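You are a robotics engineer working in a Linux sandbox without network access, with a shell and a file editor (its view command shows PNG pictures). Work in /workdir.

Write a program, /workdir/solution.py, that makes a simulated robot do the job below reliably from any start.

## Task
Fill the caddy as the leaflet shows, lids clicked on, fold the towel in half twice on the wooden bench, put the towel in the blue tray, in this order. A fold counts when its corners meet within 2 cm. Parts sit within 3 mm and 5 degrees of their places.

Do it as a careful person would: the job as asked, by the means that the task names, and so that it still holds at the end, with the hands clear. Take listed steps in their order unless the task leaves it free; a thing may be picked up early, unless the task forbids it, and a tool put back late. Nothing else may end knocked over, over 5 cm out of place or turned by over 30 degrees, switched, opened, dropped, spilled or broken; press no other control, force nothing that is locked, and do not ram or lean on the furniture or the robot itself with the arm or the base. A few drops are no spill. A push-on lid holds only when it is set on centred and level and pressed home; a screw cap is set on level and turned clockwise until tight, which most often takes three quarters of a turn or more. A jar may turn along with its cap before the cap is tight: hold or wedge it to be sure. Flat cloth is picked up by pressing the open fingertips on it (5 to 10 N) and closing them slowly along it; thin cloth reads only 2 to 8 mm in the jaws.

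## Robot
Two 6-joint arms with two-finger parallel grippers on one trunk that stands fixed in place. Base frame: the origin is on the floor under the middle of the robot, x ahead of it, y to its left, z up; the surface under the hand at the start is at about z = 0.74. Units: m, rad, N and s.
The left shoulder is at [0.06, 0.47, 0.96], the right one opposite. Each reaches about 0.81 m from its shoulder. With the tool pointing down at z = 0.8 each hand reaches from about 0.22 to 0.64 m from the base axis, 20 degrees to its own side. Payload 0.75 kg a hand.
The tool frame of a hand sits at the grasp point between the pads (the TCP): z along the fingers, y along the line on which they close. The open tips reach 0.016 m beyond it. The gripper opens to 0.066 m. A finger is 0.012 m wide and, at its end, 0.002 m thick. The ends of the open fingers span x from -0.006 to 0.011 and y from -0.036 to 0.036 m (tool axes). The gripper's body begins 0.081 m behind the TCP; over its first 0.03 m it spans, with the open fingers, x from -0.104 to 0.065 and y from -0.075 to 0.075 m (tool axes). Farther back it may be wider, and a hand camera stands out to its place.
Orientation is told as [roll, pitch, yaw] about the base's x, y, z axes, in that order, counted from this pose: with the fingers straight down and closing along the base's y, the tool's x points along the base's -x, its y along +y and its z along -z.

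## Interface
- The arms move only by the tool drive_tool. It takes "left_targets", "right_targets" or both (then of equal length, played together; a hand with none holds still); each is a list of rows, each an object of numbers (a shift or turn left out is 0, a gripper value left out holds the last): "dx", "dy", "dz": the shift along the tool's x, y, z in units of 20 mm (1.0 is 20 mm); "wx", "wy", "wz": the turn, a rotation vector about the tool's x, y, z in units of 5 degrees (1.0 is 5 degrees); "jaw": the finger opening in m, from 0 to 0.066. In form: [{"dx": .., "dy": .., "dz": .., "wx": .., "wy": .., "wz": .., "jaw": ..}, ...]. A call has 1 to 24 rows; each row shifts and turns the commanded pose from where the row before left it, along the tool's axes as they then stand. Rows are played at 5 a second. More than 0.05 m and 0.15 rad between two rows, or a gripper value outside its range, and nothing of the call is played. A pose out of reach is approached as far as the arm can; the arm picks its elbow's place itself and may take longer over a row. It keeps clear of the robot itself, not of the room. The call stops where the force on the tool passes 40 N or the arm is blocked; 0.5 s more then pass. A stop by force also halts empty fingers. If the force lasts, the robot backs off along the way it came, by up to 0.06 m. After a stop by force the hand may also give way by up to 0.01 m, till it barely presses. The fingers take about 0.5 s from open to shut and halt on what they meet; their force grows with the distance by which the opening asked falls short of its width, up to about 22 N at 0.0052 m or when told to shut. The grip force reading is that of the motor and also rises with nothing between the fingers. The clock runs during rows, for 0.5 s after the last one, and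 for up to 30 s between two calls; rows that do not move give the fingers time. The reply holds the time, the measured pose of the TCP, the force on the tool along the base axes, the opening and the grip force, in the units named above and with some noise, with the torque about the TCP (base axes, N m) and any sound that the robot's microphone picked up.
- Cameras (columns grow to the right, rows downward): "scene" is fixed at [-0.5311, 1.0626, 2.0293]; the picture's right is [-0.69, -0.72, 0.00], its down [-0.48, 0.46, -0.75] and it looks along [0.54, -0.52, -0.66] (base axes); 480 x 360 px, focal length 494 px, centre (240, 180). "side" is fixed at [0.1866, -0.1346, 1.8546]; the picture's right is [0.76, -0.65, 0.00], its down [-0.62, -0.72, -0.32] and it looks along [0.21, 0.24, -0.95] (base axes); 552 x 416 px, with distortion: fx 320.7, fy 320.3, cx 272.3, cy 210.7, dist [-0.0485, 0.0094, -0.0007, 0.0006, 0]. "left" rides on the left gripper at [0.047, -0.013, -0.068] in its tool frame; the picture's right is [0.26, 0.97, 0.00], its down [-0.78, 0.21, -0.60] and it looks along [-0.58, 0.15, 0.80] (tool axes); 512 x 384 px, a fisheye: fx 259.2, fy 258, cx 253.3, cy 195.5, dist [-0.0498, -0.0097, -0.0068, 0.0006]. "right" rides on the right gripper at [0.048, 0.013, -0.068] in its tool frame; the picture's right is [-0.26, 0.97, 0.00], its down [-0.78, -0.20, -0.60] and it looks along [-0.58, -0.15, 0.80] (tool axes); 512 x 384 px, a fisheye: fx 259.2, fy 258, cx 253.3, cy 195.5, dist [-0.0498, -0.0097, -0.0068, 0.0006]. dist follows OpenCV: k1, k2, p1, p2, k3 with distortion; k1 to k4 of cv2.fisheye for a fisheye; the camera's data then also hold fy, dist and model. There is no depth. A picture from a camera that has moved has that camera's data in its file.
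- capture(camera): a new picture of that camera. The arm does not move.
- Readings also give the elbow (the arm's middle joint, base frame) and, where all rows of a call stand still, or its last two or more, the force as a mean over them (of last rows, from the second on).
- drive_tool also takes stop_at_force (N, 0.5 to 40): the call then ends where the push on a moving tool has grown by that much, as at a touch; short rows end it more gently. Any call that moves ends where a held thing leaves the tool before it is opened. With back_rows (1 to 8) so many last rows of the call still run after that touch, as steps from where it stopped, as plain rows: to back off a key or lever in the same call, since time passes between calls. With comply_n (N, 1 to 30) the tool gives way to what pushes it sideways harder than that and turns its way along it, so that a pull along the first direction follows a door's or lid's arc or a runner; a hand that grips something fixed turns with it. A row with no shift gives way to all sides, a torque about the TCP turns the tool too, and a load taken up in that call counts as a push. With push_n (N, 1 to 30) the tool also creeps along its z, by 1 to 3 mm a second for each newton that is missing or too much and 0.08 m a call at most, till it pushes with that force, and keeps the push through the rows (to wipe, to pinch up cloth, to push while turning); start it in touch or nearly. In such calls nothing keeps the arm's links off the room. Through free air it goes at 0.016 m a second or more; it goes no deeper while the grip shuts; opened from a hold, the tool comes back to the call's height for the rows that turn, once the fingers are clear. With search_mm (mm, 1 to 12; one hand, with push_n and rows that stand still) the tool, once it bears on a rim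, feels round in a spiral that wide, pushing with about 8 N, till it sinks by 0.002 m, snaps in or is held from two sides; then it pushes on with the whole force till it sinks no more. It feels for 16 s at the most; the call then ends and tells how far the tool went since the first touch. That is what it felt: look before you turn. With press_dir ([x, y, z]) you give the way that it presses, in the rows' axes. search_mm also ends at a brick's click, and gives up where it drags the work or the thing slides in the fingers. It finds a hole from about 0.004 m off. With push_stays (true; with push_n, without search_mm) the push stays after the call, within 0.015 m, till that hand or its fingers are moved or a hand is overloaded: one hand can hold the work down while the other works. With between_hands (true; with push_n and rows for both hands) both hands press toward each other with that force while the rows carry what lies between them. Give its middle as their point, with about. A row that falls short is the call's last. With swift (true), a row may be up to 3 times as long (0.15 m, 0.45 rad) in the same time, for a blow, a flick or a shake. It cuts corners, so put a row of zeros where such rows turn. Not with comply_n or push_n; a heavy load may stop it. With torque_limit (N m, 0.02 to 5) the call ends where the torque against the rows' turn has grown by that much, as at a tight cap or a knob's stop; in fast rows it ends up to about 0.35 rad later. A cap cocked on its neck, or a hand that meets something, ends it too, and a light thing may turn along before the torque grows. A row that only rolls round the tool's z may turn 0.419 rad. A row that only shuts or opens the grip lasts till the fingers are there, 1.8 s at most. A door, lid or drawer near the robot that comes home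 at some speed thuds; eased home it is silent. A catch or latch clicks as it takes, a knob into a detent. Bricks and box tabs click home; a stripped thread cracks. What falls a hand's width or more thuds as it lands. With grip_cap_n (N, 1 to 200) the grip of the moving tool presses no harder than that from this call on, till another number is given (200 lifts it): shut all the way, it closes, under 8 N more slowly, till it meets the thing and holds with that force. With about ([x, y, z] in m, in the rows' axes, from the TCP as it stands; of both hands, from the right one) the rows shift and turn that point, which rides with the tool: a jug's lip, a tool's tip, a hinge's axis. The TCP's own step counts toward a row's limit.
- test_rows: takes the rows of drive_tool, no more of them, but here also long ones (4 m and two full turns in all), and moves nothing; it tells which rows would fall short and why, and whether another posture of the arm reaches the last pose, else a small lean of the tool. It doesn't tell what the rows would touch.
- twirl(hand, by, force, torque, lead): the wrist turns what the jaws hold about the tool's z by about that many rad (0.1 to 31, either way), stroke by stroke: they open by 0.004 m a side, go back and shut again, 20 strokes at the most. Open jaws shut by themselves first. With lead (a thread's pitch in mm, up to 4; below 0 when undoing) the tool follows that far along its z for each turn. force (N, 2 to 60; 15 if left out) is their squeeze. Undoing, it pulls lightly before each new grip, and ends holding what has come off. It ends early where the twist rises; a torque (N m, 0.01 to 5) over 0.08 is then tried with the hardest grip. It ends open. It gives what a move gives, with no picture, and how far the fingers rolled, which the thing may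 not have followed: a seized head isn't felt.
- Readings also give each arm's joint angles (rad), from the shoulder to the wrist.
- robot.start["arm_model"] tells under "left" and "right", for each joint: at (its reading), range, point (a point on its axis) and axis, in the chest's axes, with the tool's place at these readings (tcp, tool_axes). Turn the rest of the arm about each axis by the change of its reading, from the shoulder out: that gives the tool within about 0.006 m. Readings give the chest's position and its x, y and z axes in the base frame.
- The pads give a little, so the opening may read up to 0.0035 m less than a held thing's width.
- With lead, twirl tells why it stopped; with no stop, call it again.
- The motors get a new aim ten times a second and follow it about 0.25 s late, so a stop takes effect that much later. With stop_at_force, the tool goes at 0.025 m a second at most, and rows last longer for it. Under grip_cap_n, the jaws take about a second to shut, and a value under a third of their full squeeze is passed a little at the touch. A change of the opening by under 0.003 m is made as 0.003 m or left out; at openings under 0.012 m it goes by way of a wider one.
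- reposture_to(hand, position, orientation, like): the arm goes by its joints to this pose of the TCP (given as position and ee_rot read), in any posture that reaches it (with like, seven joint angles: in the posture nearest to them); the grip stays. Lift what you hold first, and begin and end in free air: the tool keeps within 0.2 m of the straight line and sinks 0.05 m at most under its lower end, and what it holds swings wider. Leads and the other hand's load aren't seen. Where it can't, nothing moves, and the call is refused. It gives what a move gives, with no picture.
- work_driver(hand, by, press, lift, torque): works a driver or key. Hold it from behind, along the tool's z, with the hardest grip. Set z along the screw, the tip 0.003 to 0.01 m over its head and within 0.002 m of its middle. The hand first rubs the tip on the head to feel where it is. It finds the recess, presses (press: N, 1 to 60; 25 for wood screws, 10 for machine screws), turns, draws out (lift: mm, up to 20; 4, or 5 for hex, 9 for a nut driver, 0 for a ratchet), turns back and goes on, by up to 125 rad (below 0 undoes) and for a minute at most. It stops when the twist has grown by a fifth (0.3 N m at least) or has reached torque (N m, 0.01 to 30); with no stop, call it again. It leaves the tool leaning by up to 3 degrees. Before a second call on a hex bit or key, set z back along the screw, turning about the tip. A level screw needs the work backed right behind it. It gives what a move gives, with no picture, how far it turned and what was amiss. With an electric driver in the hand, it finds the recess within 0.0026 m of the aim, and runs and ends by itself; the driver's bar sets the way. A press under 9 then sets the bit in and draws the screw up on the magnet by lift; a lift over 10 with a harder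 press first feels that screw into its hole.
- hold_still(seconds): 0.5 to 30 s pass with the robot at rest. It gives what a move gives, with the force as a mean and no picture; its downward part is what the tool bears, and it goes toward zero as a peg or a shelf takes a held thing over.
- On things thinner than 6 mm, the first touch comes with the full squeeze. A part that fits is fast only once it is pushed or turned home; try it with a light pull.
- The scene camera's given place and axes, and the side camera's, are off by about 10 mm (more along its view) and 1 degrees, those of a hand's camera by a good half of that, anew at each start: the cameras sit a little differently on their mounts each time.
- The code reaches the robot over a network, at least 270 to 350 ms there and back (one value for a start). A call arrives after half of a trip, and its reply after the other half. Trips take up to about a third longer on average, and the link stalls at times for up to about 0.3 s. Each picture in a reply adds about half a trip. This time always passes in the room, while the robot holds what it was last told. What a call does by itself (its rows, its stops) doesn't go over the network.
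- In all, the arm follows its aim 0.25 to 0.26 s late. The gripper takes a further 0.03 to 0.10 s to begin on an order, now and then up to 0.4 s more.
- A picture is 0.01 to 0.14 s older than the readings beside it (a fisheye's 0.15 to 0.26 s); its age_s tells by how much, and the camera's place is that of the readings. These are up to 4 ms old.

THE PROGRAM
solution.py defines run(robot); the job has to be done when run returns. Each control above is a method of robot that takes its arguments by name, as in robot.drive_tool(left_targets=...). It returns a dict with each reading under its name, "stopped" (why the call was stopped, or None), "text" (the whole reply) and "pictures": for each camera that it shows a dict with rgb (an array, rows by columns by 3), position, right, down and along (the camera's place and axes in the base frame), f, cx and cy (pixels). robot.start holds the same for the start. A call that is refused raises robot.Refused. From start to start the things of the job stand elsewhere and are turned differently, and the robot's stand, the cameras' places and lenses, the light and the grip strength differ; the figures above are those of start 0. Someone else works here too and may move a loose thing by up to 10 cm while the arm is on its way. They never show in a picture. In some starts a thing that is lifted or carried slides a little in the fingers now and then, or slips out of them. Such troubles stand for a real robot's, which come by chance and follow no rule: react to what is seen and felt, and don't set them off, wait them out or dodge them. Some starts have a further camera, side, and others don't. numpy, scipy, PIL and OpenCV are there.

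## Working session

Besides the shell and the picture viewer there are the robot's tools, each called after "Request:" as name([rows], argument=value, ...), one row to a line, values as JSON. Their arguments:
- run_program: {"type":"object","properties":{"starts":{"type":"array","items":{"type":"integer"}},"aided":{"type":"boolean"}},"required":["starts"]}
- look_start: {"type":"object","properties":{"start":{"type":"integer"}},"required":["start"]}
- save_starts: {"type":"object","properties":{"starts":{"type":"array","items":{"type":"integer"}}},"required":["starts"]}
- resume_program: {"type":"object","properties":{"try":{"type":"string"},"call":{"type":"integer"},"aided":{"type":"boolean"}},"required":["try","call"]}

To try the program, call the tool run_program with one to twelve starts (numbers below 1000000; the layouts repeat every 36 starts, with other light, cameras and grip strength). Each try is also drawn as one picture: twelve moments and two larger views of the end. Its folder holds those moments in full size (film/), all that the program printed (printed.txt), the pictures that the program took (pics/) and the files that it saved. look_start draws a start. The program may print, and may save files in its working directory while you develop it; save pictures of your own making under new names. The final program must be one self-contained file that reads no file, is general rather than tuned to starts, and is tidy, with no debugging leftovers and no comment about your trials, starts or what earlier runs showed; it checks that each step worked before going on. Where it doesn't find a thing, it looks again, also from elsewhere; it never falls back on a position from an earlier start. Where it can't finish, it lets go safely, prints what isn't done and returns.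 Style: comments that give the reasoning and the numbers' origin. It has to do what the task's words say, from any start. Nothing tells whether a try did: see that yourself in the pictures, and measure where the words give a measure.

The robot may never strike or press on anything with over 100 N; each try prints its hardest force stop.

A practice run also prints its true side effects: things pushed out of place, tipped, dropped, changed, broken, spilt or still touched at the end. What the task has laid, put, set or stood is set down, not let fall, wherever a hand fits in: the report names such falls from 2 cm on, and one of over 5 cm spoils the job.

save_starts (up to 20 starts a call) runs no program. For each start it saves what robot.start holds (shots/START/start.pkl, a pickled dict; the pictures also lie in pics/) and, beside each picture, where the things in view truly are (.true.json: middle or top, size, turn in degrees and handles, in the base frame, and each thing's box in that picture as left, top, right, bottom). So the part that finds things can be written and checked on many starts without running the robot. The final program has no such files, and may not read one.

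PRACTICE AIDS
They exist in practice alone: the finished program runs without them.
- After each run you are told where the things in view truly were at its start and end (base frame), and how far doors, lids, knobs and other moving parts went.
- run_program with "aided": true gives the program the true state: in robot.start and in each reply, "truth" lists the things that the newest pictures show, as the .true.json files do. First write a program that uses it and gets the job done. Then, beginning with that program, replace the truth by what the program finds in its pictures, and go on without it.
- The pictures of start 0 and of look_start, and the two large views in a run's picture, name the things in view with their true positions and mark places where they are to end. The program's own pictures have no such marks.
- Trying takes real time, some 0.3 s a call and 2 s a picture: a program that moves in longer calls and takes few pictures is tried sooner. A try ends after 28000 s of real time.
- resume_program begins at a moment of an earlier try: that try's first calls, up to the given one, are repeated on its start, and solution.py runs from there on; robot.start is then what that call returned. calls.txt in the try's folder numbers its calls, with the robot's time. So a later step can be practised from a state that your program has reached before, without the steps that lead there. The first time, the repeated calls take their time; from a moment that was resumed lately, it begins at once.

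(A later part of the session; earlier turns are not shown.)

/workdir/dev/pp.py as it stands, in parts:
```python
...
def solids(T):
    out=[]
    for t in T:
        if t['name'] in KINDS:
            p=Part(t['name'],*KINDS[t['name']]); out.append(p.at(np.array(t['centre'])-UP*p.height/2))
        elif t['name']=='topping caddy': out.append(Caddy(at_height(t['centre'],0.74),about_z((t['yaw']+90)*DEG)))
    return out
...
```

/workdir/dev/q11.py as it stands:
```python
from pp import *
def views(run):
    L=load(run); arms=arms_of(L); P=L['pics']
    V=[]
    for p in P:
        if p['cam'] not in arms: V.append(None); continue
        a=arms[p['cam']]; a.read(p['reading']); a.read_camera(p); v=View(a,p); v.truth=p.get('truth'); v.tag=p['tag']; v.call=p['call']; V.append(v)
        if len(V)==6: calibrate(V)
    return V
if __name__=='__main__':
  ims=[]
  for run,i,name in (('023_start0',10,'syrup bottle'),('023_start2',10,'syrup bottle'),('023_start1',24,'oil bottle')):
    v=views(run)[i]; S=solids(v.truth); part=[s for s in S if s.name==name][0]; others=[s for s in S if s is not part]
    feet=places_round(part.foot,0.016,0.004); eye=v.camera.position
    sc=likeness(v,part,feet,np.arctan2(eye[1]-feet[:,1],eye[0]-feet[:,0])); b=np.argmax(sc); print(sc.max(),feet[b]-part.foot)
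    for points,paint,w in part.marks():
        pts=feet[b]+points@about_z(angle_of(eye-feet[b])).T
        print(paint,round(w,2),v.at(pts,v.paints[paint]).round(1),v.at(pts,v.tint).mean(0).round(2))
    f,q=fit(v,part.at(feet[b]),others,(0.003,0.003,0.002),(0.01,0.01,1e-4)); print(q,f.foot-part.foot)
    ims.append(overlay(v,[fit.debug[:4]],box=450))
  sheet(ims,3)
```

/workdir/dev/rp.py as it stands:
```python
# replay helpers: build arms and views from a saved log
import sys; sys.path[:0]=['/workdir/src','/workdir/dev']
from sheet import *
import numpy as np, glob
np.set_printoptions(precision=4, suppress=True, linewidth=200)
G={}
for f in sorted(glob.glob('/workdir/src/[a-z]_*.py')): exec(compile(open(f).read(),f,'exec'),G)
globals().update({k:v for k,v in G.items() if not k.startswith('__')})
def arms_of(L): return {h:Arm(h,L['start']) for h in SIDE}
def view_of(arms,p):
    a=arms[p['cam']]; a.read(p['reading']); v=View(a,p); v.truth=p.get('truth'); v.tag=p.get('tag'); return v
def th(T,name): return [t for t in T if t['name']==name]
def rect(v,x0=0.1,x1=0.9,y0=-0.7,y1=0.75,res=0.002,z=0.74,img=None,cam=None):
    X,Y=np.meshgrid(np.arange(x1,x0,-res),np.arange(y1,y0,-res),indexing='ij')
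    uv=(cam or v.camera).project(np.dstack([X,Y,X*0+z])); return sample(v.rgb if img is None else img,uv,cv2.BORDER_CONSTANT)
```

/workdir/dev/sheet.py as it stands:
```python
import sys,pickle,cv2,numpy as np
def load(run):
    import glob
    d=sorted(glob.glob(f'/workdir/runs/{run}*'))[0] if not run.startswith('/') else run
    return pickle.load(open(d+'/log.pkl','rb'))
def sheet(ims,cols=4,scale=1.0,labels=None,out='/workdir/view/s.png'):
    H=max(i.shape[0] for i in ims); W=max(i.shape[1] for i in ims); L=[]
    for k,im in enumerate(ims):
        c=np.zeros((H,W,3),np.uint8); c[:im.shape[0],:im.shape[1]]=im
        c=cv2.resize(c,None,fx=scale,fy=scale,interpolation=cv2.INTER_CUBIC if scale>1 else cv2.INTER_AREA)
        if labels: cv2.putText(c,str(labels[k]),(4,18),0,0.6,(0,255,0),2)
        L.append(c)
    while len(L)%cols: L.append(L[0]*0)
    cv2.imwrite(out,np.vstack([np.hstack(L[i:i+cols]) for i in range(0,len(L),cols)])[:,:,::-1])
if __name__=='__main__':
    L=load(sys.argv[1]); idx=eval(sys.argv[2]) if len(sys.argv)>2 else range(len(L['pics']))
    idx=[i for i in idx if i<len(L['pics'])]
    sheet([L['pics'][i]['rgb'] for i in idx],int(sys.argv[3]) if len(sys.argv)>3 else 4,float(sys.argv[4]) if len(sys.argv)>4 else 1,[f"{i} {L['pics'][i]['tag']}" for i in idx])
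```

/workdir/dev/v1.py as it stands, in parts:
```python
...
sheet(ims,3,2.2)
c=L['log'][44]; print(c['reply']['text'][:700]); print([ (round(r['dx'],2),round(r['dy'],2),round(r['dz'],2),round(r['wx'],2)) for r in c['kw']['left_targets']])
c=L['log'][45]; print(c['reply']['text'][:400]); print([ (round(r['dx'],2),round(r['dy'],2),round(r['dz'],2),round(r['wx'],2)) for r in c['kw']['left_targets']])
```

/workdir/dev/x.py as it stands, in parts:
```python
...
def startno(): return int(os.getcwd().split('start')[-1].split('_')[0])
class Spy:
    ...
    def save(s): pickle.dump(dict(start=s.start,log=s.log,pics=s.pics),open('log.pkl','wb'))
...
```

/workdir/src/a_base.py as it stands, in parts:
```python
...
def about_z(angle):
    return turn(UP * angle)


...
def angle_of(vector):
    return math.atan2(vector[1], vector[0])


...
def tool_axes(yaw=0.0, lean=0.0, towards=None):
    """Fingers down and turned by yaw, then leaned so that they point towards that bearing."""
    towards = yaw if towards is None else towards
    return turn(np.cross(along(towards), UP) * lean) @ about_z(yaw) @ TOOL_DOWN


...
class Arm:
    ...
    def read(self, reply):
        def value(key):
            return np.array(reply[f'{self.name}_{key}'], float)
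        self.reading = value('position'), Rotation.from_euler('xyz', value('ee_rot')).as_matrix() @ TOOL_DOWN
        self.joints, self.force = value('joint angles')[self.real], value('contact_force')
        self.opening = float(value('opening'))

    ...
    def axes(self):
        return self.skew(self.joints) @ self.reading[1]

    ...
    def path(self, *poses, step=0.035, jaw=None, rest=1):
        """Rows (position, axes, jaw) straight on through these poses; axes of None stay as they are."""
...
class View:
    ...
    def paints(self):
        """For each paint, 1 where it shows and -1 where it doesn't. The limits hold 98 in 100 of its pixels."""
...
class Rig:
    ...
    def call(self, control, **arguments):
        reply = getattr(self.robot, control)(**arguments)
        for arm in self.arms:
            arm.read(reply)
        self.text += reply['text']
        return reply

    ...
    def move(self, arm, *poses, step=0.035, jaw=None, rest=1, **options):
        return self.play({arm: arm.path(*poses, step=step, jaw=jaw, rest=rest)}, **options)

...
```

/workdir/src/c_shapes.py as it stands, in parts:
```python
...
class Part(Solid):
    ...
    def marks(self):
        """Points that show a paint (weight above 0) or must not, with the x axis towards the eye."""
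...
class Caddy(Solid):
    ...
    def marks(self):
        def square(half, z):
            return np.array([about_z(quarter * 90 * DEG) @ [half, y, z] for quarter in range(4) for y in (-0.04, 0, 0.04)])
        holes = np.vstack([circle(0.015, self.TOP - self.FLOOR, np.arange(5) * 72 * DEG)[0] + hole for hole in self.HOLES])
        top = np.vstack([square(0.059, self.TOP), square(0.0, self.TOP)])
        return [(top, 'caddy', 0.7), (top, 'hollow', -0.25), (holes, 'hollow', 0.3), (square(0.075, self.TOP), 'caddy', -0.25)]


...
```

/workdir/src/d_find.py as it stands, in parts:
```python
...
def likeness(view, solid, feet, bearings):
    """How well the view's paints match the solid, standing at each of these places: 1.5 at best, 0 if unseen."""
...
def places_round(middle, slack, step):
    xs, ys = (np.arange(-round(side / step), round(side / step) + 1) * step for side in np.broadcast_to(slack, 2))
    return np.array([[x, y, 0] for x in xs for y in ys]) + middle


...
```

Request:
run_program(starts=[0,1], aided=true)

```text
start 0: the program ran to its end; ended at 66 s after 30 calls; force stops 0; side effects: none; picture: runs/028_start0/film.png
truly, at the start (base frame, m): topping caddy middle [0.378, 0.372, 0.755], turned -93.0 degrees; syrup bottle middle [0.579, 0.334, 0.799], turned -173.0 degrees; oil bottle middle [0.547, 0.628, 0.799], turned -78.0 degrees; sugar shaker middle [0.42, 0.554, 0.772], turned -99.0 degrees; cocoa shaker middle [0.645, 0.557, 0.772], turned 7.0 degrees; bottle lid middle [0.398, 0.484, 0.757], turned -155.0 degrees; bottle lid middle [0.356, 0.554, 0.757], turned 43.0 degrees; shaker lid middle [0.754, 0.345, 0.747], turned -170.0 degrees; shaker lid middle [0.609, 0.406, 0.747], turned -11.0 degrees; towel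 middle [0.452, 0.054, 0.741], its own corners [[0.286, -0.179, 0.741], [0.604, -0.183, 0.741], [0.611, 0.279, 0.741], [0.294, 0.282, 0.743]], 100% lying open; wooden bench top [0.56, 0.05, 0.74], turned -90.0 degrees; blue tray top [0.415, -0.315, 0.745], turned -90.0 degrees; blue tray middle [0.415, -0.315, 0.755], turned -90.0 degrees
truly, at the end (base frame, m): topping caddy middle [0.378, 0.372, 0.755], turned -93.0 degrees; syrup bottle middle [0.579, 0.334, 0.799], turned -173.0 degrees; oil bottle middle [0.547, 0.628, 0.799], turned -78.0 degrees; sugar shaker middle [0.42, 0.554, 0.772], turned -99.0 degrees; cocoa shaker middle [0.645, 0.557, 0.772], turned 7.0 degrees; bottle lid middle [0.398, 0.484, 0.757], turned -155.0 degrees; bottle lid middle [0.356, 0.554, 0.757], turned 43.0 degrees; shaker lid middle [0.754, 0.345, 0.747], turned -170.0 degrees; shaker lid middle [0.609, 0.406, 0.747], turned -11.0 degrees; towel middle [0.452, 0.054, 0.741], its own corners [[0.286, -0.179, 0.741], [0.604, -0.183, 0.741], [0.611, 0.279, 0.741], [0.294, 0.282, 0.743]], 100% lying open; wooden bench top [0.56, 0.05, 0.74], turned -90.0 degrees; blue tray top [0.415, -0.315, 0.745], turned -90.0 degrees; blue tray middle [0.415, -0.315, 0.755], turned -90.0 degrees

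start 1: the program ran to its end; ended at 64 s after 30 calls; force stops 0; side effects: none; picture: runs/028_start1/film.png
truly, at the start (base frame, m): topping caddy middle [0.336, 0.405, 0.755], turned -89.0 degrees; syrup bottle middle [0.757, 0.385, 0.799], turned -43.0 degrees; oil bottle middle [0.587, 0.401, 0.799], turned 126.0 degrees; sugar shaker middle [0.555, 0.505, 0.772], turned 92.0 degrees; cocoa shaker middle [0.484, 0.4, 0.772], turned -149.0 degrees; bottle lid middle [0.525, 0.315, 0.757], turned 18.0 degrees; bottle lid middle [0.649, 0.578, 0.757], turned 133.0 degrees; shaker lid middle [0.278, 0.556, 0.747], turned -27.0 degrees; shaker lid middle [0.446, 0.489, 0.747], turned 150.0 degrees; towel middle [0.452, 0.054, 0.741], its own corners [[0.286, -0.179, 0.741], [0.604, -0.183, 0.741], [0.611, 0.279, 0.741], [0.294, 0.282, 0.743]], 100% lying open; wooden bench top [0.56, 0.05, 0.74], turned -90.0 degrees; blue tray top [0.415, -0.315, 0.745], turned -90.0 degrees; blue tray middle [0.415, -0.315, 0.755], turned -90.0 degrees
truly, at the end (base frame, m): topping caddy middle [0.336, 0.405, 0.755], turned -89.0 degrees; syrup bottle middle [0.757, 0.385, 0.799], turned -43.0 degrees; oil bottle middle [0.587, 0.401, 0.799], turned 126.0 degrees; sugar shaker middle [0.555, 0.505, 0.772], turned 92.0 degrees; cocoa shaker middle [0.484, 0.4, 0.772], turned -149.0 degrees; bottle lid middle [0.525, 0.315, 0.757], turned 18.0 degrees; bottle lid middle [0.649, 0.578, 0.757], turned 133.0 degrees; shaker lid middle [0.278, 0.556, 0.747], turned -27.0 degrees; shaker lid middle [0.446, 0.489, 0.747], turned 150.0 degrees; towel middle [0.452, 0.054, 0.741], its own corners [[0.286, -0.179, 0.741], [0.604, -0.183, 0.741],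 [0.611, 0.279, 0.741], [0.294, 0.282, 0.743]], 100% lying open; wooden bench top [0.56, 0.05, 0.74], turned -90.0 degrees; blue tray top [0.415, -0.315, 0.745], turned -90.0 degrees; blue tray middle [0.415, -0.315, 0.755], turned -90.0 degrees
```

```bash
cd /workdir; for s in 0 1; do sed 's/  */ /g;s/-0\. /0 /g;s/-0\.\]/0]/g;s/ 0\. / 0 /g;s/\[ /[/g' runs/028_start$s/out.txt | pr -2 -t -w 140 | expand | sed 's/   */  | /'; done; python -c "
import pickle; L=pickle.load(open('runs/028_start0/log.pkl','rb')); print(L['log'][5]['reply']['text'][:900])"
```

```text
MODE 0 [0.3981 0.4714 0.9161] [-0.0119 -14.36 0.1008]  | 15 [-0.1 1. -0.9 -0.2 2.1 -0.2] [-2.1 0.7 -2.6]
1 [0 0.3 0 0.1 0.5 -0.7] [-2. -0.1 -2.2]  | 16 [-0.1 1. -1. 0 2.1 -0.5] [-1.8 0.5 -2.3]
2 [0 0.3 0 -0.1 0.5 -0.2] [-1.8 0.3 -2.1]  | 15 [-0.1 1. -1. -0.1 2.1 -0.3] [-1.5 0.7 -2.1]
3 [0 0.4 0 -0.1 0.6 -0.4] [-1.9 0.2 -2.5]  | 14 [0 1. -1.1 -0.1 2.1 -0.1] [-1.3 0.6 -2. ]
4 [0 0.4 -0.1 0 0.6 -0.7] [-1.7 -0.1 -2.4]  | 13 [0 1. -1.1 -0.2 1.8 0 ] [-0.2 0.8 -1.8]
5 [0 0.4 -0.1 0.1 1. -0.6] [-2.8 -0.1 -2.7]  | 12 [0 1. -1.1 -0.1 1.7 -0.4] [0 0.5 -1.9]
6 [-0.1 0.4 -0.2 0 1. -0.4] [-2.6 0.4 -2.5]  | 11 [0 1. -1. 0.1 1.6 -0.6] [0.1 0.2 -1.9]
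7 [-0.1 0.6 -0.3 0 1.1 -0.3] [-2.6 0.4 -3. ]  | 10 [0 1. -1. 0.1 1.6 -0.4] [0 0.1 -2. ]
8 [-0.1 0.6 -0.3 0.1 1.2 -0.5] [-2.5 0.4 -3. ]  | 9 [0 1. -1. 0.1 1.5 -0.5] [0.1 0.1 -2. ]
9 [-0.1 0.6 -0.4 0.2 1.2 -0.8] [-2.3 0.1 -2.8]  | 8 [0 1. -1. 0 1.4 -0.3] [0.3 0.3 -2. ]
10 [-0.1 0.8 -0.5 0.1 1.5 -0.6] [-2.7 0.3 -3.2]  | 7 [0 1. -0.9 0 1.1 -0.6] [0.9 0 -2.2]
11 [-0.1 0.8 -0.5 0.3 1.5 -0.6] [-2.5 -0.2 -3. ]  | 6 [0 1. -0.8 0.2 1.1 -0.5] [0.3 -0.1 -2.7]
12 [-0.1 0.8 -0.6 0.2 1.6 -0.6] [-2.3 -0.1 -2.9]  | 5 [0 1. -0.7 0 1. -0.3] [0.5 0.4 -2.8]
13 [-0.1 1. -0.8 0.1 2.1 -0.6] [-2.7 0.2 -3. ]  | 4 [0 0.9 -0.6 0.2 0.6 -0.9] [1.1 -0.4 -2.8]
14 [-0.1 1. -0.9 -0.1 2.1 -0.3] [-2.5 0.5 -2.8]
MODE 1 [0.3981 0.4714 0.9161] [-0.0123 -14.36 0.101 ]  | 15 [-1.3 0.1 0.3 0.5 0 -2.1] [-1.9 5.6 -2.6]
1 [-0.1 0 0.1 0.2 -0.3 -0.8] [0.7 0.1 -0.5]  | 16 [-1.3 0.1 0.3 0.3 -0.1 -1.7] [-1.5 6.7 -2.5]
2 [-0.2 0 0.3 0.2 -0.5 -0.8] [0.1 0.6 -1.3]  | 15 [-1.3 0.1 0.3 0.3 -0.2 -1.8] [-1.1 6.8 -2.5]
3 [-0.3 0 0.3 0.3 -0.4 -1.1] [-0.4 0.7 -1.6]  | 14 [-1.4 0.1 0.3 0.5 -0.3 -1.8] [-0.4 6.4 -2.1]
4 [-0.3 0 0.4 0.3 -0.3 -1.3] [-0.8 0.9 -1.6]  | 13 [-1.4 0.1 0.3 0.6 -0.2 -2.2] [-1.5 6.1 -2.3]
5 [-0.5 0 0.4 0.5 -0.1 -1.5] [-1.7 1.9 -2.2]  | 12 [-1.4 0.1 0.3 0.3 -0.3 -1.3] [-1.2 7.1 -2.3]
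6 [-0.6 0 0.4 0.2 -0.2 -0.9] [-1.3 2.2 -2.1]  | 11 [-1.3 0.1 0.3 0.3 -0.1 -1.6] [-1.7 6.8 -2.4]
7 [-0.6 0 0.4 0.3 -0.1 -1.5] [-1.6 1.8 -2.3]  | 10 [-1.3 0.1 0.3 0.3 0 -1.6] [-2. 6.6 -2.7]
8 [-0.6 0 0.3 0.3 -0.2 -1.3] [-1.1 2.2 -2.2]  | 9 [-1.3 0.1 0.3 0.3 -0.2 -1.4] [-1.3 6.4 -2.5]
9 [-0.8 0 0.3 0.5 -0.1 -2. ] [-1.6 3.5 -2.2]  | 8 [-1.3 0.1 0.3 0.3 -0.3 -1.1] [-0.9 6.5 -2.4]
10 [-0.9 0 0.3 0.5 -0.2 -1.9] [-1.4 3.7 -2.2]  | 7 [-1.2 0.1 0.3 0.5 -0.2 -1.1] [-1.4 5.7 -2.6]
11 [-0.9 0 0.3 0.2 -0.3 -1.1] [-1. 4.3 -2.2]  | 6 [-1.2 0.1 0.3 0.5 -0.3 -1.5] [-0.9 5.4 -2.5]
12 [-1. 0.1 0.3 0.5 -0.1 -1.9] [-1.7 4.4 -2.2]  | 5 [-1.1 0.1 0.3 0.3 -0.1 -1.2] [-1.1 5.1 -2.6]
13 [-1. 0.1 0.3 0.3 -0.2 -1.6] [-1.2 5.1 -2.1]  | 4 [-1. 0.1 0.3 0.3 -0.3 -1. ] [-0.7 5. -2.5]
14 [-1.2 0.1 0.3 0.5 -0.1 -2.1] [-1.5 5.6 -2.5]
t: 16.6
left_position: [0.3958, 0.4699, 0.9149]
left_ee_rot: [0.0, -0.229, -0.011]
left_contact_force: [-1.4, 0.7, -0.1]
left_mean force: [-1.35, 0.35, -0.44]
left_ft_torque: [-0.06, -0.05, -0.05]
left_opening: 0.0661
left_gripper_force: 0.0
left_joint angles: [-0.002, -0.086, 0.0, 2.197, 0.003, 0.803, -0.016]
left_elbow: [0.0942, 0.47, 1.264]
right_position: [0.2853, 0.0233, 0.9917]
right_ee_rot: [-0.021, 0.012, 0.006]
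right_contact_force: [-0.2, -1.1, 0.1]
right_mean force: [-0.47, -0.39, -0.39]
right_ft_torque: [0.03, -0.01, 0.0]
right_opening: 0.0661
right_gripper_force: 0.0
right_joint angles: [1.141, 0.78, 0.0, 0.59, 0.002, 1.796, 1.133]
right_elbow: [0.165, -0.2398, 1.132]
left joints allow a turn about the tool's z of: [2.967, -2.967]
chest position: [0.0002, 0.0001, 0.9598]
chest axes: [[1.0, 0.0, 0.0], [0.0, 1.0, 0.0], [0.0, 0.0, 1.0]]
```

```bash
cd /workdir; cat > solution.py <<'E'
exec(open('/workdir/dev/x.py').read())
def run(robot):
    global PLAY
    sp=Spy(robot); rig=Rig(sp); L,R=rig.arms; rng=np.random.default_rng(startno()); res={}
    foot=GRIP_POINT+tool_axes(0,15*DEG).T@(-UP*0.05); P0=PLAY.copy()
    try:
        for n in range(8):
            base=np.array([rng.uniform(0.25,0.46),rng.uniform(0.30,0.50),0.885]); axes=tool_axes(rng.choice([0,30,-30])*DEG,15*DEG)
            for mode in ('learn','g0','g.5','g.9','nolead'):
                PLAY=P0
                T=base+rng.normal(size=3)*0.001
                pose=lambda h,d=0:(T+UP*h+d-axes@foot,axes)
                miss=lambda:L.position+L.axes@foot-T
                rig.move(L,pose(0.04,np.array([0.03,0.03,0])*rng.normal(size=3)),pose(0.03),rest=2)
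                rig.move(L,pose(0.013),step=0.012); rig.call('hold_still',seconds=1.0)
                out=[miss()]; d=-miss()*0; h0=0.013
                for h in (0.009,0.006,0.003,-0.001):
                    if mode=='learn': rig.move(L,pose(h))
                    else:
                        g={'g0':0,'g.5':0.5,'g.9':0.9,'nolead':0.8}[mode]
                        if h0!=0.013: d=d-g*(out[-1]-UP*h0)
                        if mode=='nolead' and h0!=0.013:
                            PLAY=P0*0; L.droop=L.droop+L.lead
                        rig.move(L,pose(h,d),free=False)
                        if mode=='nolead': L.droop=L.droop
                    out.append(miss()); h0=h
                res.setdefault(mode,[]).append(out)
        for m,v in res.items():
            v=np.array(v)*1000; print(m,'lat rms',np.sqrt((v[...,:2]**2).sum(-1).mean(0)).round(2),'last',np.hypot(v[:,-1,0],v[:,-1,1]).round(1),'mean',v[:,-1].mean(0).round(1),'z sd',v[...,2].std(0).round(1))
    finally: sp.save()
E
```

```text
(no output)
```

Request:
run_program(starts=[3,4], aided=true)

```text
start 3: the program ran to its end; ended at 435 s after 280 calls; force stops 0; side effects: none; picture: runs/029_start3/film.png
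truly, at the start (base frame, m): topping caddy middle [0.272, 0.323, 0.755], turned -91.0 degrees; syrup bottle middle [0.478, 0.332, 0.799], turned 111.0 degrees; oil bottle middle [0.569, 0.428, 0.799], turned 66.0 degrees; sugar shaker middle [0.389, 0.399, 0.772], turned 84.0 degrees; cocoa shaker middle [0.486, 0.532, 0.772], turned -131.0 degrees; bottle lid middle [0.453, 0.456, 0.757], turned 95.0 degrees; bottle lid middle [0.381, 0.471, 0.757], turned 12.0 degrees; shaker lid middle [0.383, 0.283, 0.747], turned -26.0 degrees; shaker lid middle [0.645, 0.349, 0.747], turned -134.0 degrees; towel middle [0.402, 0.004, 0.741], its own corners [[0.236, -0.229, 0.741], [0.554, -0.233, 0.741], [0.561, 0.229, 0.741], [0.244, 0.232, 0.743]], 100% lying open; wooden bench top [0.51, 0.0, 0.74], turned -90.0 degrees; blue tray top [0.365, -0.365, 0.745], turned -90.0 degrees; topping set leaflet middle [0.728, 0.064, 0.873], turned -96.0 degrees; blue tray middle [0.365, -0.365, 0.755], turned -90.0 degrees
truly, at the end (base frame, m): topping caddy middle [0.272, 0.323, 0.755], turned -91.0 degrees; syrup bottle middle [0.478, 0.332, 0.799], turned 111.0 degrees; oil bottle middle [0.569, 0.428, 0.799], turned 66.0 degrees; sugar shaker middle [0.389, 0.399, 0.772], turned 84.0 degrees; cocoa shaker middle [0.486, 0.532, 0.772], turned -131.0 degrees; bottle lid middle [0.453, 0.456, 0.757], turned 95.0 degrees; bottle lid middle [0.381, 0.471, 0.757], turned 12.0 degrees; shaker lid middle [0.383, 0.283, 0.747], turned -26.0 degrees; shaker lid middle [0.645, 0.349, 0.747], turned -134.0 degrees; towel middle [0.402, 0.004, 0.741], its own corners [[0.236, -0.229, 0.741], [0.554, -0.233, 0.741], [0.561, 0.229, 0.741], [0.244, 0.232, 0.743]], 100% lying open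; wooden bench top [0.51, 0.0, 0.74], turned -90.0 degrees; blue tray top [0.365, -0.365, 0.745], turned -90.0 degrees; topping set leaflet middle [0.728, 0.064, 0.873], turned -96.0 degrees; blue tray middle [0.365, -0.365, 0.755], turned -90.0 degrees

start 4: the program ran to its end; ended at 435 s after 280 calls; force stops 0; side effects: none; picture: runs/029_start4/film.png
truly, at the start (base frame, m): topping caddy middle [0.308, 0.408, 0.755], turned -85.0 degrees; syrup bottle middle [0.538, 0.469, 0.799], turned 88.0 degrees; oil bottle middle [0.344, 0.547, 0.799], turned 67.0 degrees; sugar shaker middle [0.419, 0.569, 0.772], turned -48.0 degrees; cocoa shaker middle [0.753, 0.49, 0.772], turned -7.0 degrees; bottle lid middle [0.438, 0.406, 0.757], turned -171.0 degrees; bottle lid middle [0.62, 0.515, 0.757], turned -66.0 degrees; shaker lid middle [0.526, 0.317, 0.747], turned -124.0 degrees; shaker lid middle [0.595, 0.349, 0.747], turned 77.0 degrees; towel middle [0.41, 0.055, 0.741], its own corners [[0.234, -0.171, 0.741], [0.551, -0.188, 0.741], [0.579, 0.273, 0.741], [0.262, 0.29, 0.743]], 100% lying open; wooden bench top [0.56, 0.05, 0.74], turned -90.0 degrees; blue tray top [0.415, -0.315, 0.745], turned -90.0 degrees; blue tray middle [0.415, -0.315, 0.755], turned -90.0 degrees
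truly, at the end (base frame, m): topping caddy middle [0.308, 0.408, 0.755], turned -85.0 degrees; syrup bottle middle [0.538, 0.469, 0.799], turned 88.0 degrees; oil bottle middle [0.344, 0.547, 0.799], turned 67.0 degrees; sugar shaker middle [0.419, 0.569, 0.772], turned -48.0 degrees; cocoa shaker middle [0.753, 0.49, 0.772], turned -7.0 degrees; bottle lid middle [0.438, 0.406, 0.757], turned -171.0 degrees; bottle lid middle [0.62, 0.515, 0.757], turned -66.0 degrees; shaker lid middle [0.526, 0.317, 0.747], turned -124.0 degrees; shaker lid middle [0.595, 0.349, 0.747], turned 77.0 degrees; towel middle [0.41, 0.055, 0.741], its own corners [[0.234, -0.171, 0.741], [0.551, -0.188, 0.741], [0.579, 0.273, 0.741], [0.262, 0.29, 0.743]], 100% lying open; wooden bench top [0.56, 0.05, 0.74], turned -90.0 degrees; blue tray top [0.415, -0.315, 0.745], turned -90.0 degrees; blue tray middle [0.415, -0.315, 0.755], turned -90.0 degrees
```

```bash
cd /workdir; cat runs/029_start*/out.txt
```

```text
learn lat rms [2.27 1.07 0.88 1.04 0.55] last [0.7 0.4 0.4 0.5 0.3 0.6 0.6 0.6] mean [-0.2  0.  -0.5] z sd [1.9 0.5 0.9 0.7 0.8]
g0 lat rms [2.39 1.11 1.19 1.16 1.38] last [1.2 1.6 2.1 1.3 0.5 1.  1.2 1.4] mean [-0.3  0.5 -0.6] z sd [0.7 0.8 0.6 0.8 1.1]
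g.5 lat rms [1.93 0.54 0.6  1.07 1.03] last [0.4 0.4 1.4 1.  0.6 1.9 1.  0.3] mean [ 0.1 -0.1 -0.5] z sd [1.1 0.4 0.6 0.5 0.6]
g.9 lat rms [2.4  1.29 0.63 0.83 0.94] last [1.7 0.2 1.  0.7 0.4 0.1 1.4 0.8] mean [ 0.   0.1 -0.5] z sd [1.6 1.  0.9 1.  0.3]
nolead lat rms [1.81 1.1  0.91 1.03 1.15] last [0.8 1.2 0.8 1.1 0.4 0.7 2.1 1.2] mean [ 0.2 -0.2 -0.4] z sd [2.4 0.5 0.7 0.6 0.8]
learn lat rms [2.45 1.2  1.03 0.76 0.93] last [0.5 0.6 2.2 0.4 0.2 0.7 0.4 0.9] mean [ 0.3  0.4 -0.9] z sd [1.6 0.8 0.8 0.7 0.5]
g0 lat rms [2.03 1.05 1.61 1.6  1.8 ] last [3.6 0.8 1.7 1.  1.  1.2 1.5 1.9] mean [-0.3 -0.3 -0.8] z sd [0.9 0.6 1.  1.1 1.1]
g.5 lat rms [1.7  0.92 0.93 0.92 0.73] last [0.7 0.1 0.5 0.5 1.2 0.8 1.1 0.3] mean [-0.1 -0.4 -1. ] z sd [1.9 0.9 0.8 0.5 0.6]
g.9 lat rms [2.2  1.31 0.77 0.65 1.23] last [0.2 0.1 2.7 0.3 1.7 0.8 1.1 0.3] mean [ 0.3  0.2 -0.3] z sd [1.9 0.8 0.9 0.7 0.7]
nolead lat rms [1.32 0.68 0.98 1.11 1.21] last [1.7 0.8 0.8 0.5 0.8 2.3 0.3 1. ] mean [ 0.3  0.8 -0.8] z sd [1.2 0.5 1.  0.8 0.8]
```

```bash
cd /workdir; python - <<'E'
import sys; sys.path.insert(0,'dev')
from rp import *
L=load('025_start0')
for n in (79,80):
    c=L['log'][n-1]; print(n,len(c['kw']['left_targets']),c['reply']['text'][:420].replace('\n',' | '),'...',c['reply']['text'][-200:].replace('\n',' | '))
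print([ {k:round(v,2) for k,v in r.items()} for r in L['log'][79]['kw']['left_targets'][:6]])
E
f(){ sed 's/  */ /g' runs/025_start$1/out.txt | grep -v 'found\| miss \[' | cut -c1-150; }; f 3 | grep -A100 'plan shaker lid' | head -42;  f 3 | grep 'lower\|snap\|STOP' | head -40
```

```text
79 4 t: 163.7 | left_position: [0.5477, 0.6271, 0.8093] | left_ee_rot: [0.037, -0.253, 0.232] | left_contact_force: [4.7, 2.2, -0.2] | left_mean force: [4.03, 0.88, -0.35] | left_ft_torque: [-0.01, -0.02, -0.06] | left_opening: 0.0388 | left_gripper_force: 21.9 | left_joint angles: [-0.304, 0.593, 0.0, 1.593, -0.028, 0.702, -0.049] | left_elbow: [0.2669, 0.5352, 1.1761] | right_position: [0.4702, -0.2753, 1.026] | right_ee_rot: [0.01, 0.003, 1 ... _elbow: [0.2011, -0.403, 1.223] | left joints allow a turn about the tool's z of: [2.967, -2.967] | chest position: [0.0002, 0.0001, 0.9598] | chest axes: [[1.0, 0.0, 0.0], [0.0, 1.0, 0.0], [0.0, 0.0, 1.0]]
80 24 t: 166.3 | left_position: [0.5497, 0.6252, 0.9375] | left_ee_rot: [0.04, -0.244, 0.249] | left_contact_force: [3.1, 0.4, 1.5] | left_ft_torque: [0.02, 0.14, 0.02] | left_opening: 0.0 | left_gripper_force: 17.3 | left_joint angles: [-0.295, 0.415, 0.0, 1.422, -0.033, 1.058, -0.03] | left_elbow: [0.2281, 0.521, 1.21] | right_position: [0.4702, -0.2753, 1.026] | right_ee_rot: [0.01, 0.003, 1.756] | right_contact_force: [0.7, -0.1, -0.5] | righ ... osition: [0.0002, 0.0001, 0.9598] | chest axes: [[1.0, 0.0, 0.0], [0.0, 1.0, 0.0], [0.0, 0.0, 1.0]] | stopped in row 5 (left hand): the held thing left the tool; the commanded pose is now the measured one
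[{'dx': -0.54, 'dy': -0.14, 'dz': -1.47, 'wx': -0.03, 'wy': -0.1, 'wz': 0.01, 'jaw': 0.0}, {'dx': -0.37, 'dy': 0.06, 'dz': -1.35, 'wx': -0.03, 'wy': 0.0, 'wz': -0.03, 'jaw': 0.0}, {'dx': -0.37, 'dy': 0.06, 'dz': -1.35, 'wx': -0.03, 'wy': 0.0, 'wz': -0.03, 'jaw': 0.0}, {'dx': -0.37, 'dy': 0.06, 'dz': -1.35, 'wx': -0.02, 'wy': 0.0, 'wz': -0.03, 'jaw': 0.0}, {'dx': -0.37, 'dy': 0.06, 'dz': -1.35, 'wx': -0.02, 'wy': 0.0, 'wz': -0.04, 'jaw': 0.0}, {'dx': 0.78, 'dy': -0.77, 'dz': -0.07, 'wx': -0.01, 'wy': 0.08, 'wz': -0.09, 'jaw': 0.0}]
plan shaker lid [0.6486 0.3484 0.74 ] 10.0 [-12. 15.]
[202] above shaker lid q=1.00 tilt=[0.1 0.1] err [ 0.4 -1. 1.3] true [0.645, 0.349, 0.747] tilt 0
[204] at shaker lid q=0.98 tilt=[0.8 0.2] err [ 0.2 -1.1 1.4] true [0.645, 0.349, 0.747] tilt 0
 jaw 0.04
set yaw -1.477692683591373
[208] held shaker lid q=1.00 tilt=[-1.4 0.5] err [-0.4 -2.2 0.9] true [0.246, 0.354, 0.852] tilt 1
[208] caddy caddy q=0.85 tilt=[0.3 0.6] err [ 0.9 -2.3 -0.4] true [0.273, 0.323, 0.755] tilt 0
[208] vessel sugar shaker q=0.85 tilt=[0.5 0.6] err [-0.3 -2.4 1.6] true [0.243, 0.355, 0.78] tilt 0
 vessel vs hole [-1.1 -0.1 2.2]
 off [ 2.8 -1.1 40. ] place [0.2429 0.3528 0.8057] held [ 1.2 -0.3 1.3]
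[216] held shaker lid q=0.97 tilt=[ 1.2 -0.1] err [-1. -1.9 0.3] true [0.243, 0.355, 0.825] tilt 1
[216] caddy caddy q=0.73 tilt=[-0.1 0.5] err [-0.7 -2.4 -0.3] true [0.273, 0.323, 0.755] tilt 0
[216] vessel sugar shaker q=0.86 tilt=[0. 0.5] err [-0.8 -2.6 -0.6] true [0.243, 0.355, 0.78] tilt 0
 vessel vs hole [ 0.2 -0.1 0. ]
 off [-0.3 0.6 14.6] place [0.2422 0.3526 0.8035] held [-0.2 -0. 0.3]
 lower 0.004 0.0 [ 2.5 -0.9 7.2] [-1.2 -0.3 8.9] 0.04
 lower 0.0 4 [ 2.5 -0.6 3.7] [ 0.5 -3.1 10.7] 0.04
 lower 0.0 10 [ 1.3 -0.3 1.3] [-0.1 -0.3 11.4] 0.04
[220] heard: snap
 lower 0.0 16 [ 0.3 0.2 -0.1] [ 1.7 -5.5 8.7] 0.04
[221] in shaker lid q=0.00 tilt=[1.2 0.3] err [-1.2 -2.4 -0.9] true [0.244, 0.355, 0.811] tilt 1
 lower 0.0 0.0 [0.5 0.1 0.1] [ 1.5 -1.8 1.9] 0.04
[225] after shaker lid q=0.00 tilt=[0. 0.] err [-1.8 -3.4 -0.3] true [0.244, 0.356, 0.811] tilt 0
plan shaker lid [0.385 0.2826 0.74 ] 8.0 [-130. 15.]
[228] above shaker lid q=0.98 tilt=[0.3 0.1] err [-1. -0.5 -0.6] true [0.383, 0.283, 0.747] tilt 0
[236] at shaker lid q=0.94 tilt=[ 0.2 -0.4] err [-1.3 -0.5 -0.3] true [0.383, 0.283, 0.747] tilt 0
[238] at shaker lid q=0.88 tilt=[ 0. -0.5] err [-1.1 -0.5 -0.2] true [0.383, 0.283, 0.747] tilt 0
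[239] at shaker lid q=0.90 tilt=[-0.1 -0.5] err [-1. -0.5 -0.2] true [0.383, 0.283, 0.747] tilt 0
 jaw 0.0393
set yaw -1.3137219592391074
[243] held shaker lid q=0.97 tilt=[1.2 0.3] err [-1.5 -2.3 0.6] true [0.241, 0.291, 0.851] tilt 1
[243] caddy caddy q=0.85 tilt=[0. 0.7] err [-1.5 -3. -0.4] true [0.273, 0.323, 0.755] tilt 0
[243] vessel cocoa shaker q=0.68 tilt=[0.2 0.6] err [-1. -3.6 0.6] true [0.242, 0.293, 0.78] tilt 0
 vessel vs hole [ 1.3 -0.6 0.6]
 off [-1.8 -1. 39.7] place [0.2411 0.2897 0.8047] held [-0.6 -0.3 0.8]
[251] held shaker lid q=1.00 tilt=[-0.1 -0.1] err [-1.6 -2.5 0.8] true [0.243, 0.292, 0.824] tilt 2
[251] caddy caddy q=0.77 tilt=[-0.2 0.7] err [-1.8 -2.6 -0.3] true [0.273, 0.323, 0.755] tilt 0
[251] vessel cocoa shaker q=0.84 tilt=[0.1 0.6] err [-1.7 -3.2 0.5] true [0.242, 0.293, 0.78] tilt 0
 vessel vs hole [ 1.1 -0.6 0.6]
 off [ 1.1 -0.5 13. ] place [0.2404 0.29 0.8046] held [-0.1 0. 0.3]
[259] held shaker lid q=0.89 tilt=[-1.9 -0.5] err [-2.5 -3.2 1.4] true [0.243, 0.294, 0.822] tilt 2
[259] caddy caddy q=0.81 tilt=[-0.2 0.3] err [-1.5 -3. -0.5] true [0.273, 0.323, 0.755] tilt 0
 lower 0.018 0.0 [ 2.3 -0.2 21.7] [-4. 1.5 12.3] 0.0391
 lower 0.0 2.0 [ 0.7 -1.3 2.2] [-0.1 -1.5 1.3] 0.0391
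 lower 0.0 0.0 [ 0.3 -0.7 1.6] [-1.6 1.5 1.1] 0.0391
 lower 0.018 0.0 [-0.5 -1.1 21. ] [ 1.4 -1.9 3.1] 0.0391
 lower 0.0 2.0 [-1.6 0.6 2.3] [ 1.5 -2.2 2.8] 0.0391
 lower 0.0 0.0 [-0.5 1.1 2. ] [ 0. -1.3 2.6] 0.0391
 lower 0.018 0.0 [ 0.5 0. 20.7] [-6.9 3.9 22.6] 0.0384
 lower 0.0 2.0 [-3.2 -0.5 0.8] [-4.2 1.1 7.5] 0.0384
 lower 0.0 0.0 [-3.3 -0.7 0.6] [-0.7 1.2 0. ] 0.0384
 lower 0.018 0.0 [ 0.1 -0.5 18.7] [ 0.3 -0.8 3.2] 0.0384
 lower 0.0 2.0 [-0.3 -1. 1.7] [-1.4 -0.4 6.6] 0.0384
 lower 0.0 0.0 [-0.2 -1. 1.6] [-0.7 0.3 7.2] 0.0384
 lower 0.0072 0.0 [-0.5 0.9 8.2] [ 0.9 -2.1 4.3] 0.0297
 lower 0.0 4 [0. 1.4 0.9] [-1.2 -0.9 9.5] 0.0297
[154] heard: snap
 lower 0.0 10 [-1.3 1.5 -0. ] [ 1.7 -3.5 9.4] 0.0297
 lower 0.0 0.0 [-0.8 2.4 0.2] [0.7 0.1 1. ] 0.0297
 lower 0.0072 0.0 [0.6 0.3 9.1] [ 0.1 -1.1 3.8] 0.0299
 lower 0.0 4 [-0.6 1.2 0.9] [-2.7 -1.2 6.6] 0.0299
[195] heard: snap
 lower 0.0 10 [-0.9 1. 0. ] [ 0.2 -2.8 10.3] 0.0299
 lower 0.0 0.0 [-0.9 1.2 0.1] [-1.1 -0.8 0.7] 0.0299
 lower 0.004 0.0 [ 2.5 -0.9 7.2] [-1.2 -0.3 8.9] 0.04
 lower 0.0 4 [ 2.5 -0.6 3.7] [ 0.5 -3.1 10.7] 0.04
 lower 0.0 10 [ 1.3 -0.3 1.3] [-0.1 -0.3 11.4] 0.04
[220] heard: snap
 lower 0.0 16 [ 0.3 0.2 -0.1] [ 1.7 -5.5 8.7] 0.04
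 lower 0.0 0.0 [0.5 0.1 0.1] [ 1.5 -1.8 1.9] 0.04
 lower 0.004 0.0 [ 3.1 -2. 6. ] [-0.9 0.1 13.3] 0.0393
 lower 0.0 4 [ 4.3 -1.6 2.4] [-0.5 1.8 20.2] 0.0393
 lower 0.0 10 [ 4.2 -1.5 2.1] [ 0. 0.9 18.1] 0.0393
 lower 0.0 16 [ 4.9 -1.3 0.8] [ 2.5 -0.4 24.1] 0.0393
 lower 0.0 24 [ 3.9 -0.5 -1.4] [ 4.3 -1.3 18.2] 0.0398
 lower 0.0 32 [ 2.9 0.2 -3.1] [ 7.9 -2.6 23.3] 0.0391
 lower 0.0 0.0 [ 2.9 0.2 -3. ] [ 5.6 -1.9 1.4] 0.0389
```

```bash
cd /workdir/dev; cat > q14.py <<'E'
from q11 import *
V=views('025_start0'); ims=[]
for v in V:
  if v.tag=='above' and v.call<40:
    S=solids(v.truth); part=[s for s in S if s.name=='syrup bottle'][0]; others=[s for s in S if s is not part]
    feet=places_round(part.foot+[0.002,0.001,0],0.016,0.004); eye=v.camera.position
    sc=likeness(v,part,feet,np.arctan2(eye[1]-feet[:,1],eye[0]-feet[:,0])); b=np.argmax(sc); print(v.call,sc.max(),feet[b]-part.foot,v.wood,v.arm.wood)
    for points,paint,w in part.marks()[:6]:
        pts=feet[b]+points@about_z(angle_of(eye-feet[b])).T
        print(paint,round(w,2),v.at(pts,v.paints[paint]).round(1),v.at(pts,v.tint).round(2).tolist())
    f,q=fit(v,part.at(feet[b]),others,(0.003,0.003,0.002),(0.01,0.01,1e-4)); print(q,f.foot-part.foot)
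E
python q14.py | sed 's/\(\.[0-9][0-9]\)[0-9]\{5,\}/\1/g'
```

```text
19 0.63 [ 0.002 -0.003  0.   ] [ 0.1733 -0.3516  4.7432] [ 0.1655 -0.3227  4.8355]
orange 0.17 [-1. -1. -1.] [[0.28, -0.54, -0.36], [0.31, -0.76, -0.46], [0.25, -0.43, -0.28]]
orange 0.17 [-1.  -0.8 -1. ] [[0.10, 0.01, 0.07], [0.31, -0.60, -0.34], [0.25, -0.28, -0.18]]
white 0.17 [1. 1. 1.] [[-0.15, 0.30, 0.46], [-0.15, 0.28, 0.18], [-0.12, 0.28, 0.28]]
white 0.17 [-1.  -0.7  1. ] [[0.23, -0.37, -0.23], [0.00, 0.15, 0.25], [-0.09, 0.25, 0.36]]
white 0.17 [1. 1. 1.] [[-0.17, 0.33, 0.34], [-0.18, 0.33, 0.33], [-0.12, 0.31, 0.23]]
white 0.17 [1. 1. 1.] [[-0.20, 0.34, 0.41], [-0.18, 0.34, 0.50], [-0.17, 0.33, 0.31]]
0.76 [ 0.0008 -0.0024 -0.0011]
28 0.63 [0.002 0.001 0.   ] [ 0.1731 -0.35    4.7665] [ 0.1655 -0.3227  4.8355]
orange 0.17 [-1.  -0.2 -1. ] [[0.12, -0.12, -0.21], [0.31, -0.80, -0.5], [0.31, -0.61, -0.34]]
orange 0.17 [-1. -1. -1.] [[0.18, -0.25, -0.17], [0.31, -0.62, -0.36], [-0.05, 0.23, 0.37]]
white 0.17 [1. 1. 1.] [[-0.05, 0.20, 0.23], [-0.15, 0.30, 0.43], [-0.12, 0.28, 0.44]]
white 0.17 [ 1.  -0.1 -1. ] [[-0.12, 0.25, 0.18], [-0.0, 0.15, 0.25], [0.34, -0.67, -0.38]]
white 0.17 [-0.4  1.   1. ] [[-0.00, 0.23, -0.05], [-0.17, 0.33, 0.34], [-0.18, 0.34, 0.40]]
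white 0.17 [1. 1. 1.] [[-0.12, 0.31, 0.20], [-0.20, 0.34, 0.50], [-0.20, 0.34, 0.31]]
0.72 [ 0.0007 -0.0023 -0.0012]
37 0.76 [0.002 0.001 0.   ] [ 0.1737 -0.3519  4.6899] [ 0.1655 -0.3227  4.8355]
orange 0.17 [-1.  1. -1.] [[0.14, -0.17, -0.21], [0.33, -0.85, -0.52], [0.30, -0.62, -0.34]]
orange 0.17 [-1. -1. -1.] [[0.21, -0.31, -0.18], [0.31, -0.63, -0.37], [-0.02, 0.18, 0.31]]
white 0.17 [1. 1. 1.] [[-0.07, 0.21, 0.30], [-0.15, 0.28, 0.23], [-0.15, 0.30, 0.43]]
white 0.17 [ 1.   0.4 -1. ] [[-0.12, 0.27, 0.30], [-0.02, 0.18, 0.28], [0.34, -0.56, -0.34]]
white 0.17 [0.5 1.  1. ] [[-0.05, 0.25, 0.05], [-0.17, 0.33, 0.31], [-0.18, 0.34, 0.37]]
white 0.17 [1. 1. 1.] [[-0.15, 0.31, 0.25], [-0.20, 0.34, 0.50], [-0.20, 0.34, 0.37]]
0.75 [ 0.0008 -0.0022 -0.0007]
```

```bash
cd /workdir/dev; cat > q15.py <<'E'
import pickle,glob,sys,numpy as np,re
np.set_printoptions(precision=3,suppress=True)
for d in sorted(glob.glob('/workdir/runs/'+sys.argv[1]+'*/log.pkl')):
    try: L=pickle.load(open(d,'rb'))
    except Exception: continue
    if not isinstance(L,dict) or not L['start'].get('truth'): continue
    last={}; hand=np.array(L['start']['left_position']); t=0; out=[]; trace=[]
    for n,c in enumerate([dict(name='capture',reply=L['start'])]+L['log']):
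        r=c['reply']
        if 'left_position' in r: hand=np.array(r['left_position']); t=r['t']; trace.append((n,t,hand,r['left_opening']))
        if c['name']!='capture' or not r.get('truth'): continue
        for x in r['truth']:
            if 'centre' not in x or 'towel' in x['name']: continue
            p=np.array(x['centre']); K=last.setdefault(x['name'],[]); m=2 if 'lid' in x['name'] else 1
            j=min(range(len(K)),key=lambda j:np.linalg.norm(K[j][0]-p)) if K else None
            if j is None or (len(K)<m and np.linalg.norm(K[j][0]-p)>0.02): K.append((p,n,t)); continue
            q,n0,t0=K[j]
            if np.linalg.norm(q-p)>0.02 and abs(q[2]-p[2])<0.003 and p[2]<0.9 and (p[2]<0.80 or 'leaf' in x['name']) and np.linalg.norm(q-p)<0.13 and min([np.linalg.norm(h-q) for k,_,h,_ in trace if k>=n0]+[1])>0.03:
                ds=[round(float(np.linalg.norm(h-q)),2) for k,_,h,_ in trace if k>=n0-1]
                out.append(f"{x['name']} {q[:2]}->{p[:2]} d={np.linalg.norm(q-p):.3f} calls {n0}-{n} t {t0}-{t} hand dist {ds[:12]}")
            K[j]=(p,n,t)
    for o in out: print(d.split('/')[-2],o)
E
python q15.py 0 | cut -c1-220
```

```text
008_start0 shaker lid [0.609 0.406]->[0.668 0.463] d=0.082 calls 89-94 t 155.8-163.3 hand dist [0.25, 0.29, 0.19, 0.05, 0.05]
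008_start36 topping caddy [0.376 0.378]->[0.329 0.391] d=0.049 calls 97-101 t 162.8-168.2 hand dist [0.26, 0.13, 0.12, 0.12]
008_start72 topping caddy [0.374 0.372]->[0.346 0.366] d=0.029 calls 103-107 t 150.4-155.7 hand dist [0.27, 0.13, 0.12, 0.13]
021_start23 topping set leaflet [0.76  0.036]->[0.705 0.055] d=0.058 calls 16-25 t 20.5-44.8 hand dist [0.37, 0.36, 0.37, 0.37, 0.37, 0.37, 0.35, 0.32]
025_start1 bottle lid [0.649 0.578]->[0.578 0.533] d=0.084 calls 160-162 t 274.3-280.4 hand dist [0.35, 0.05]
```

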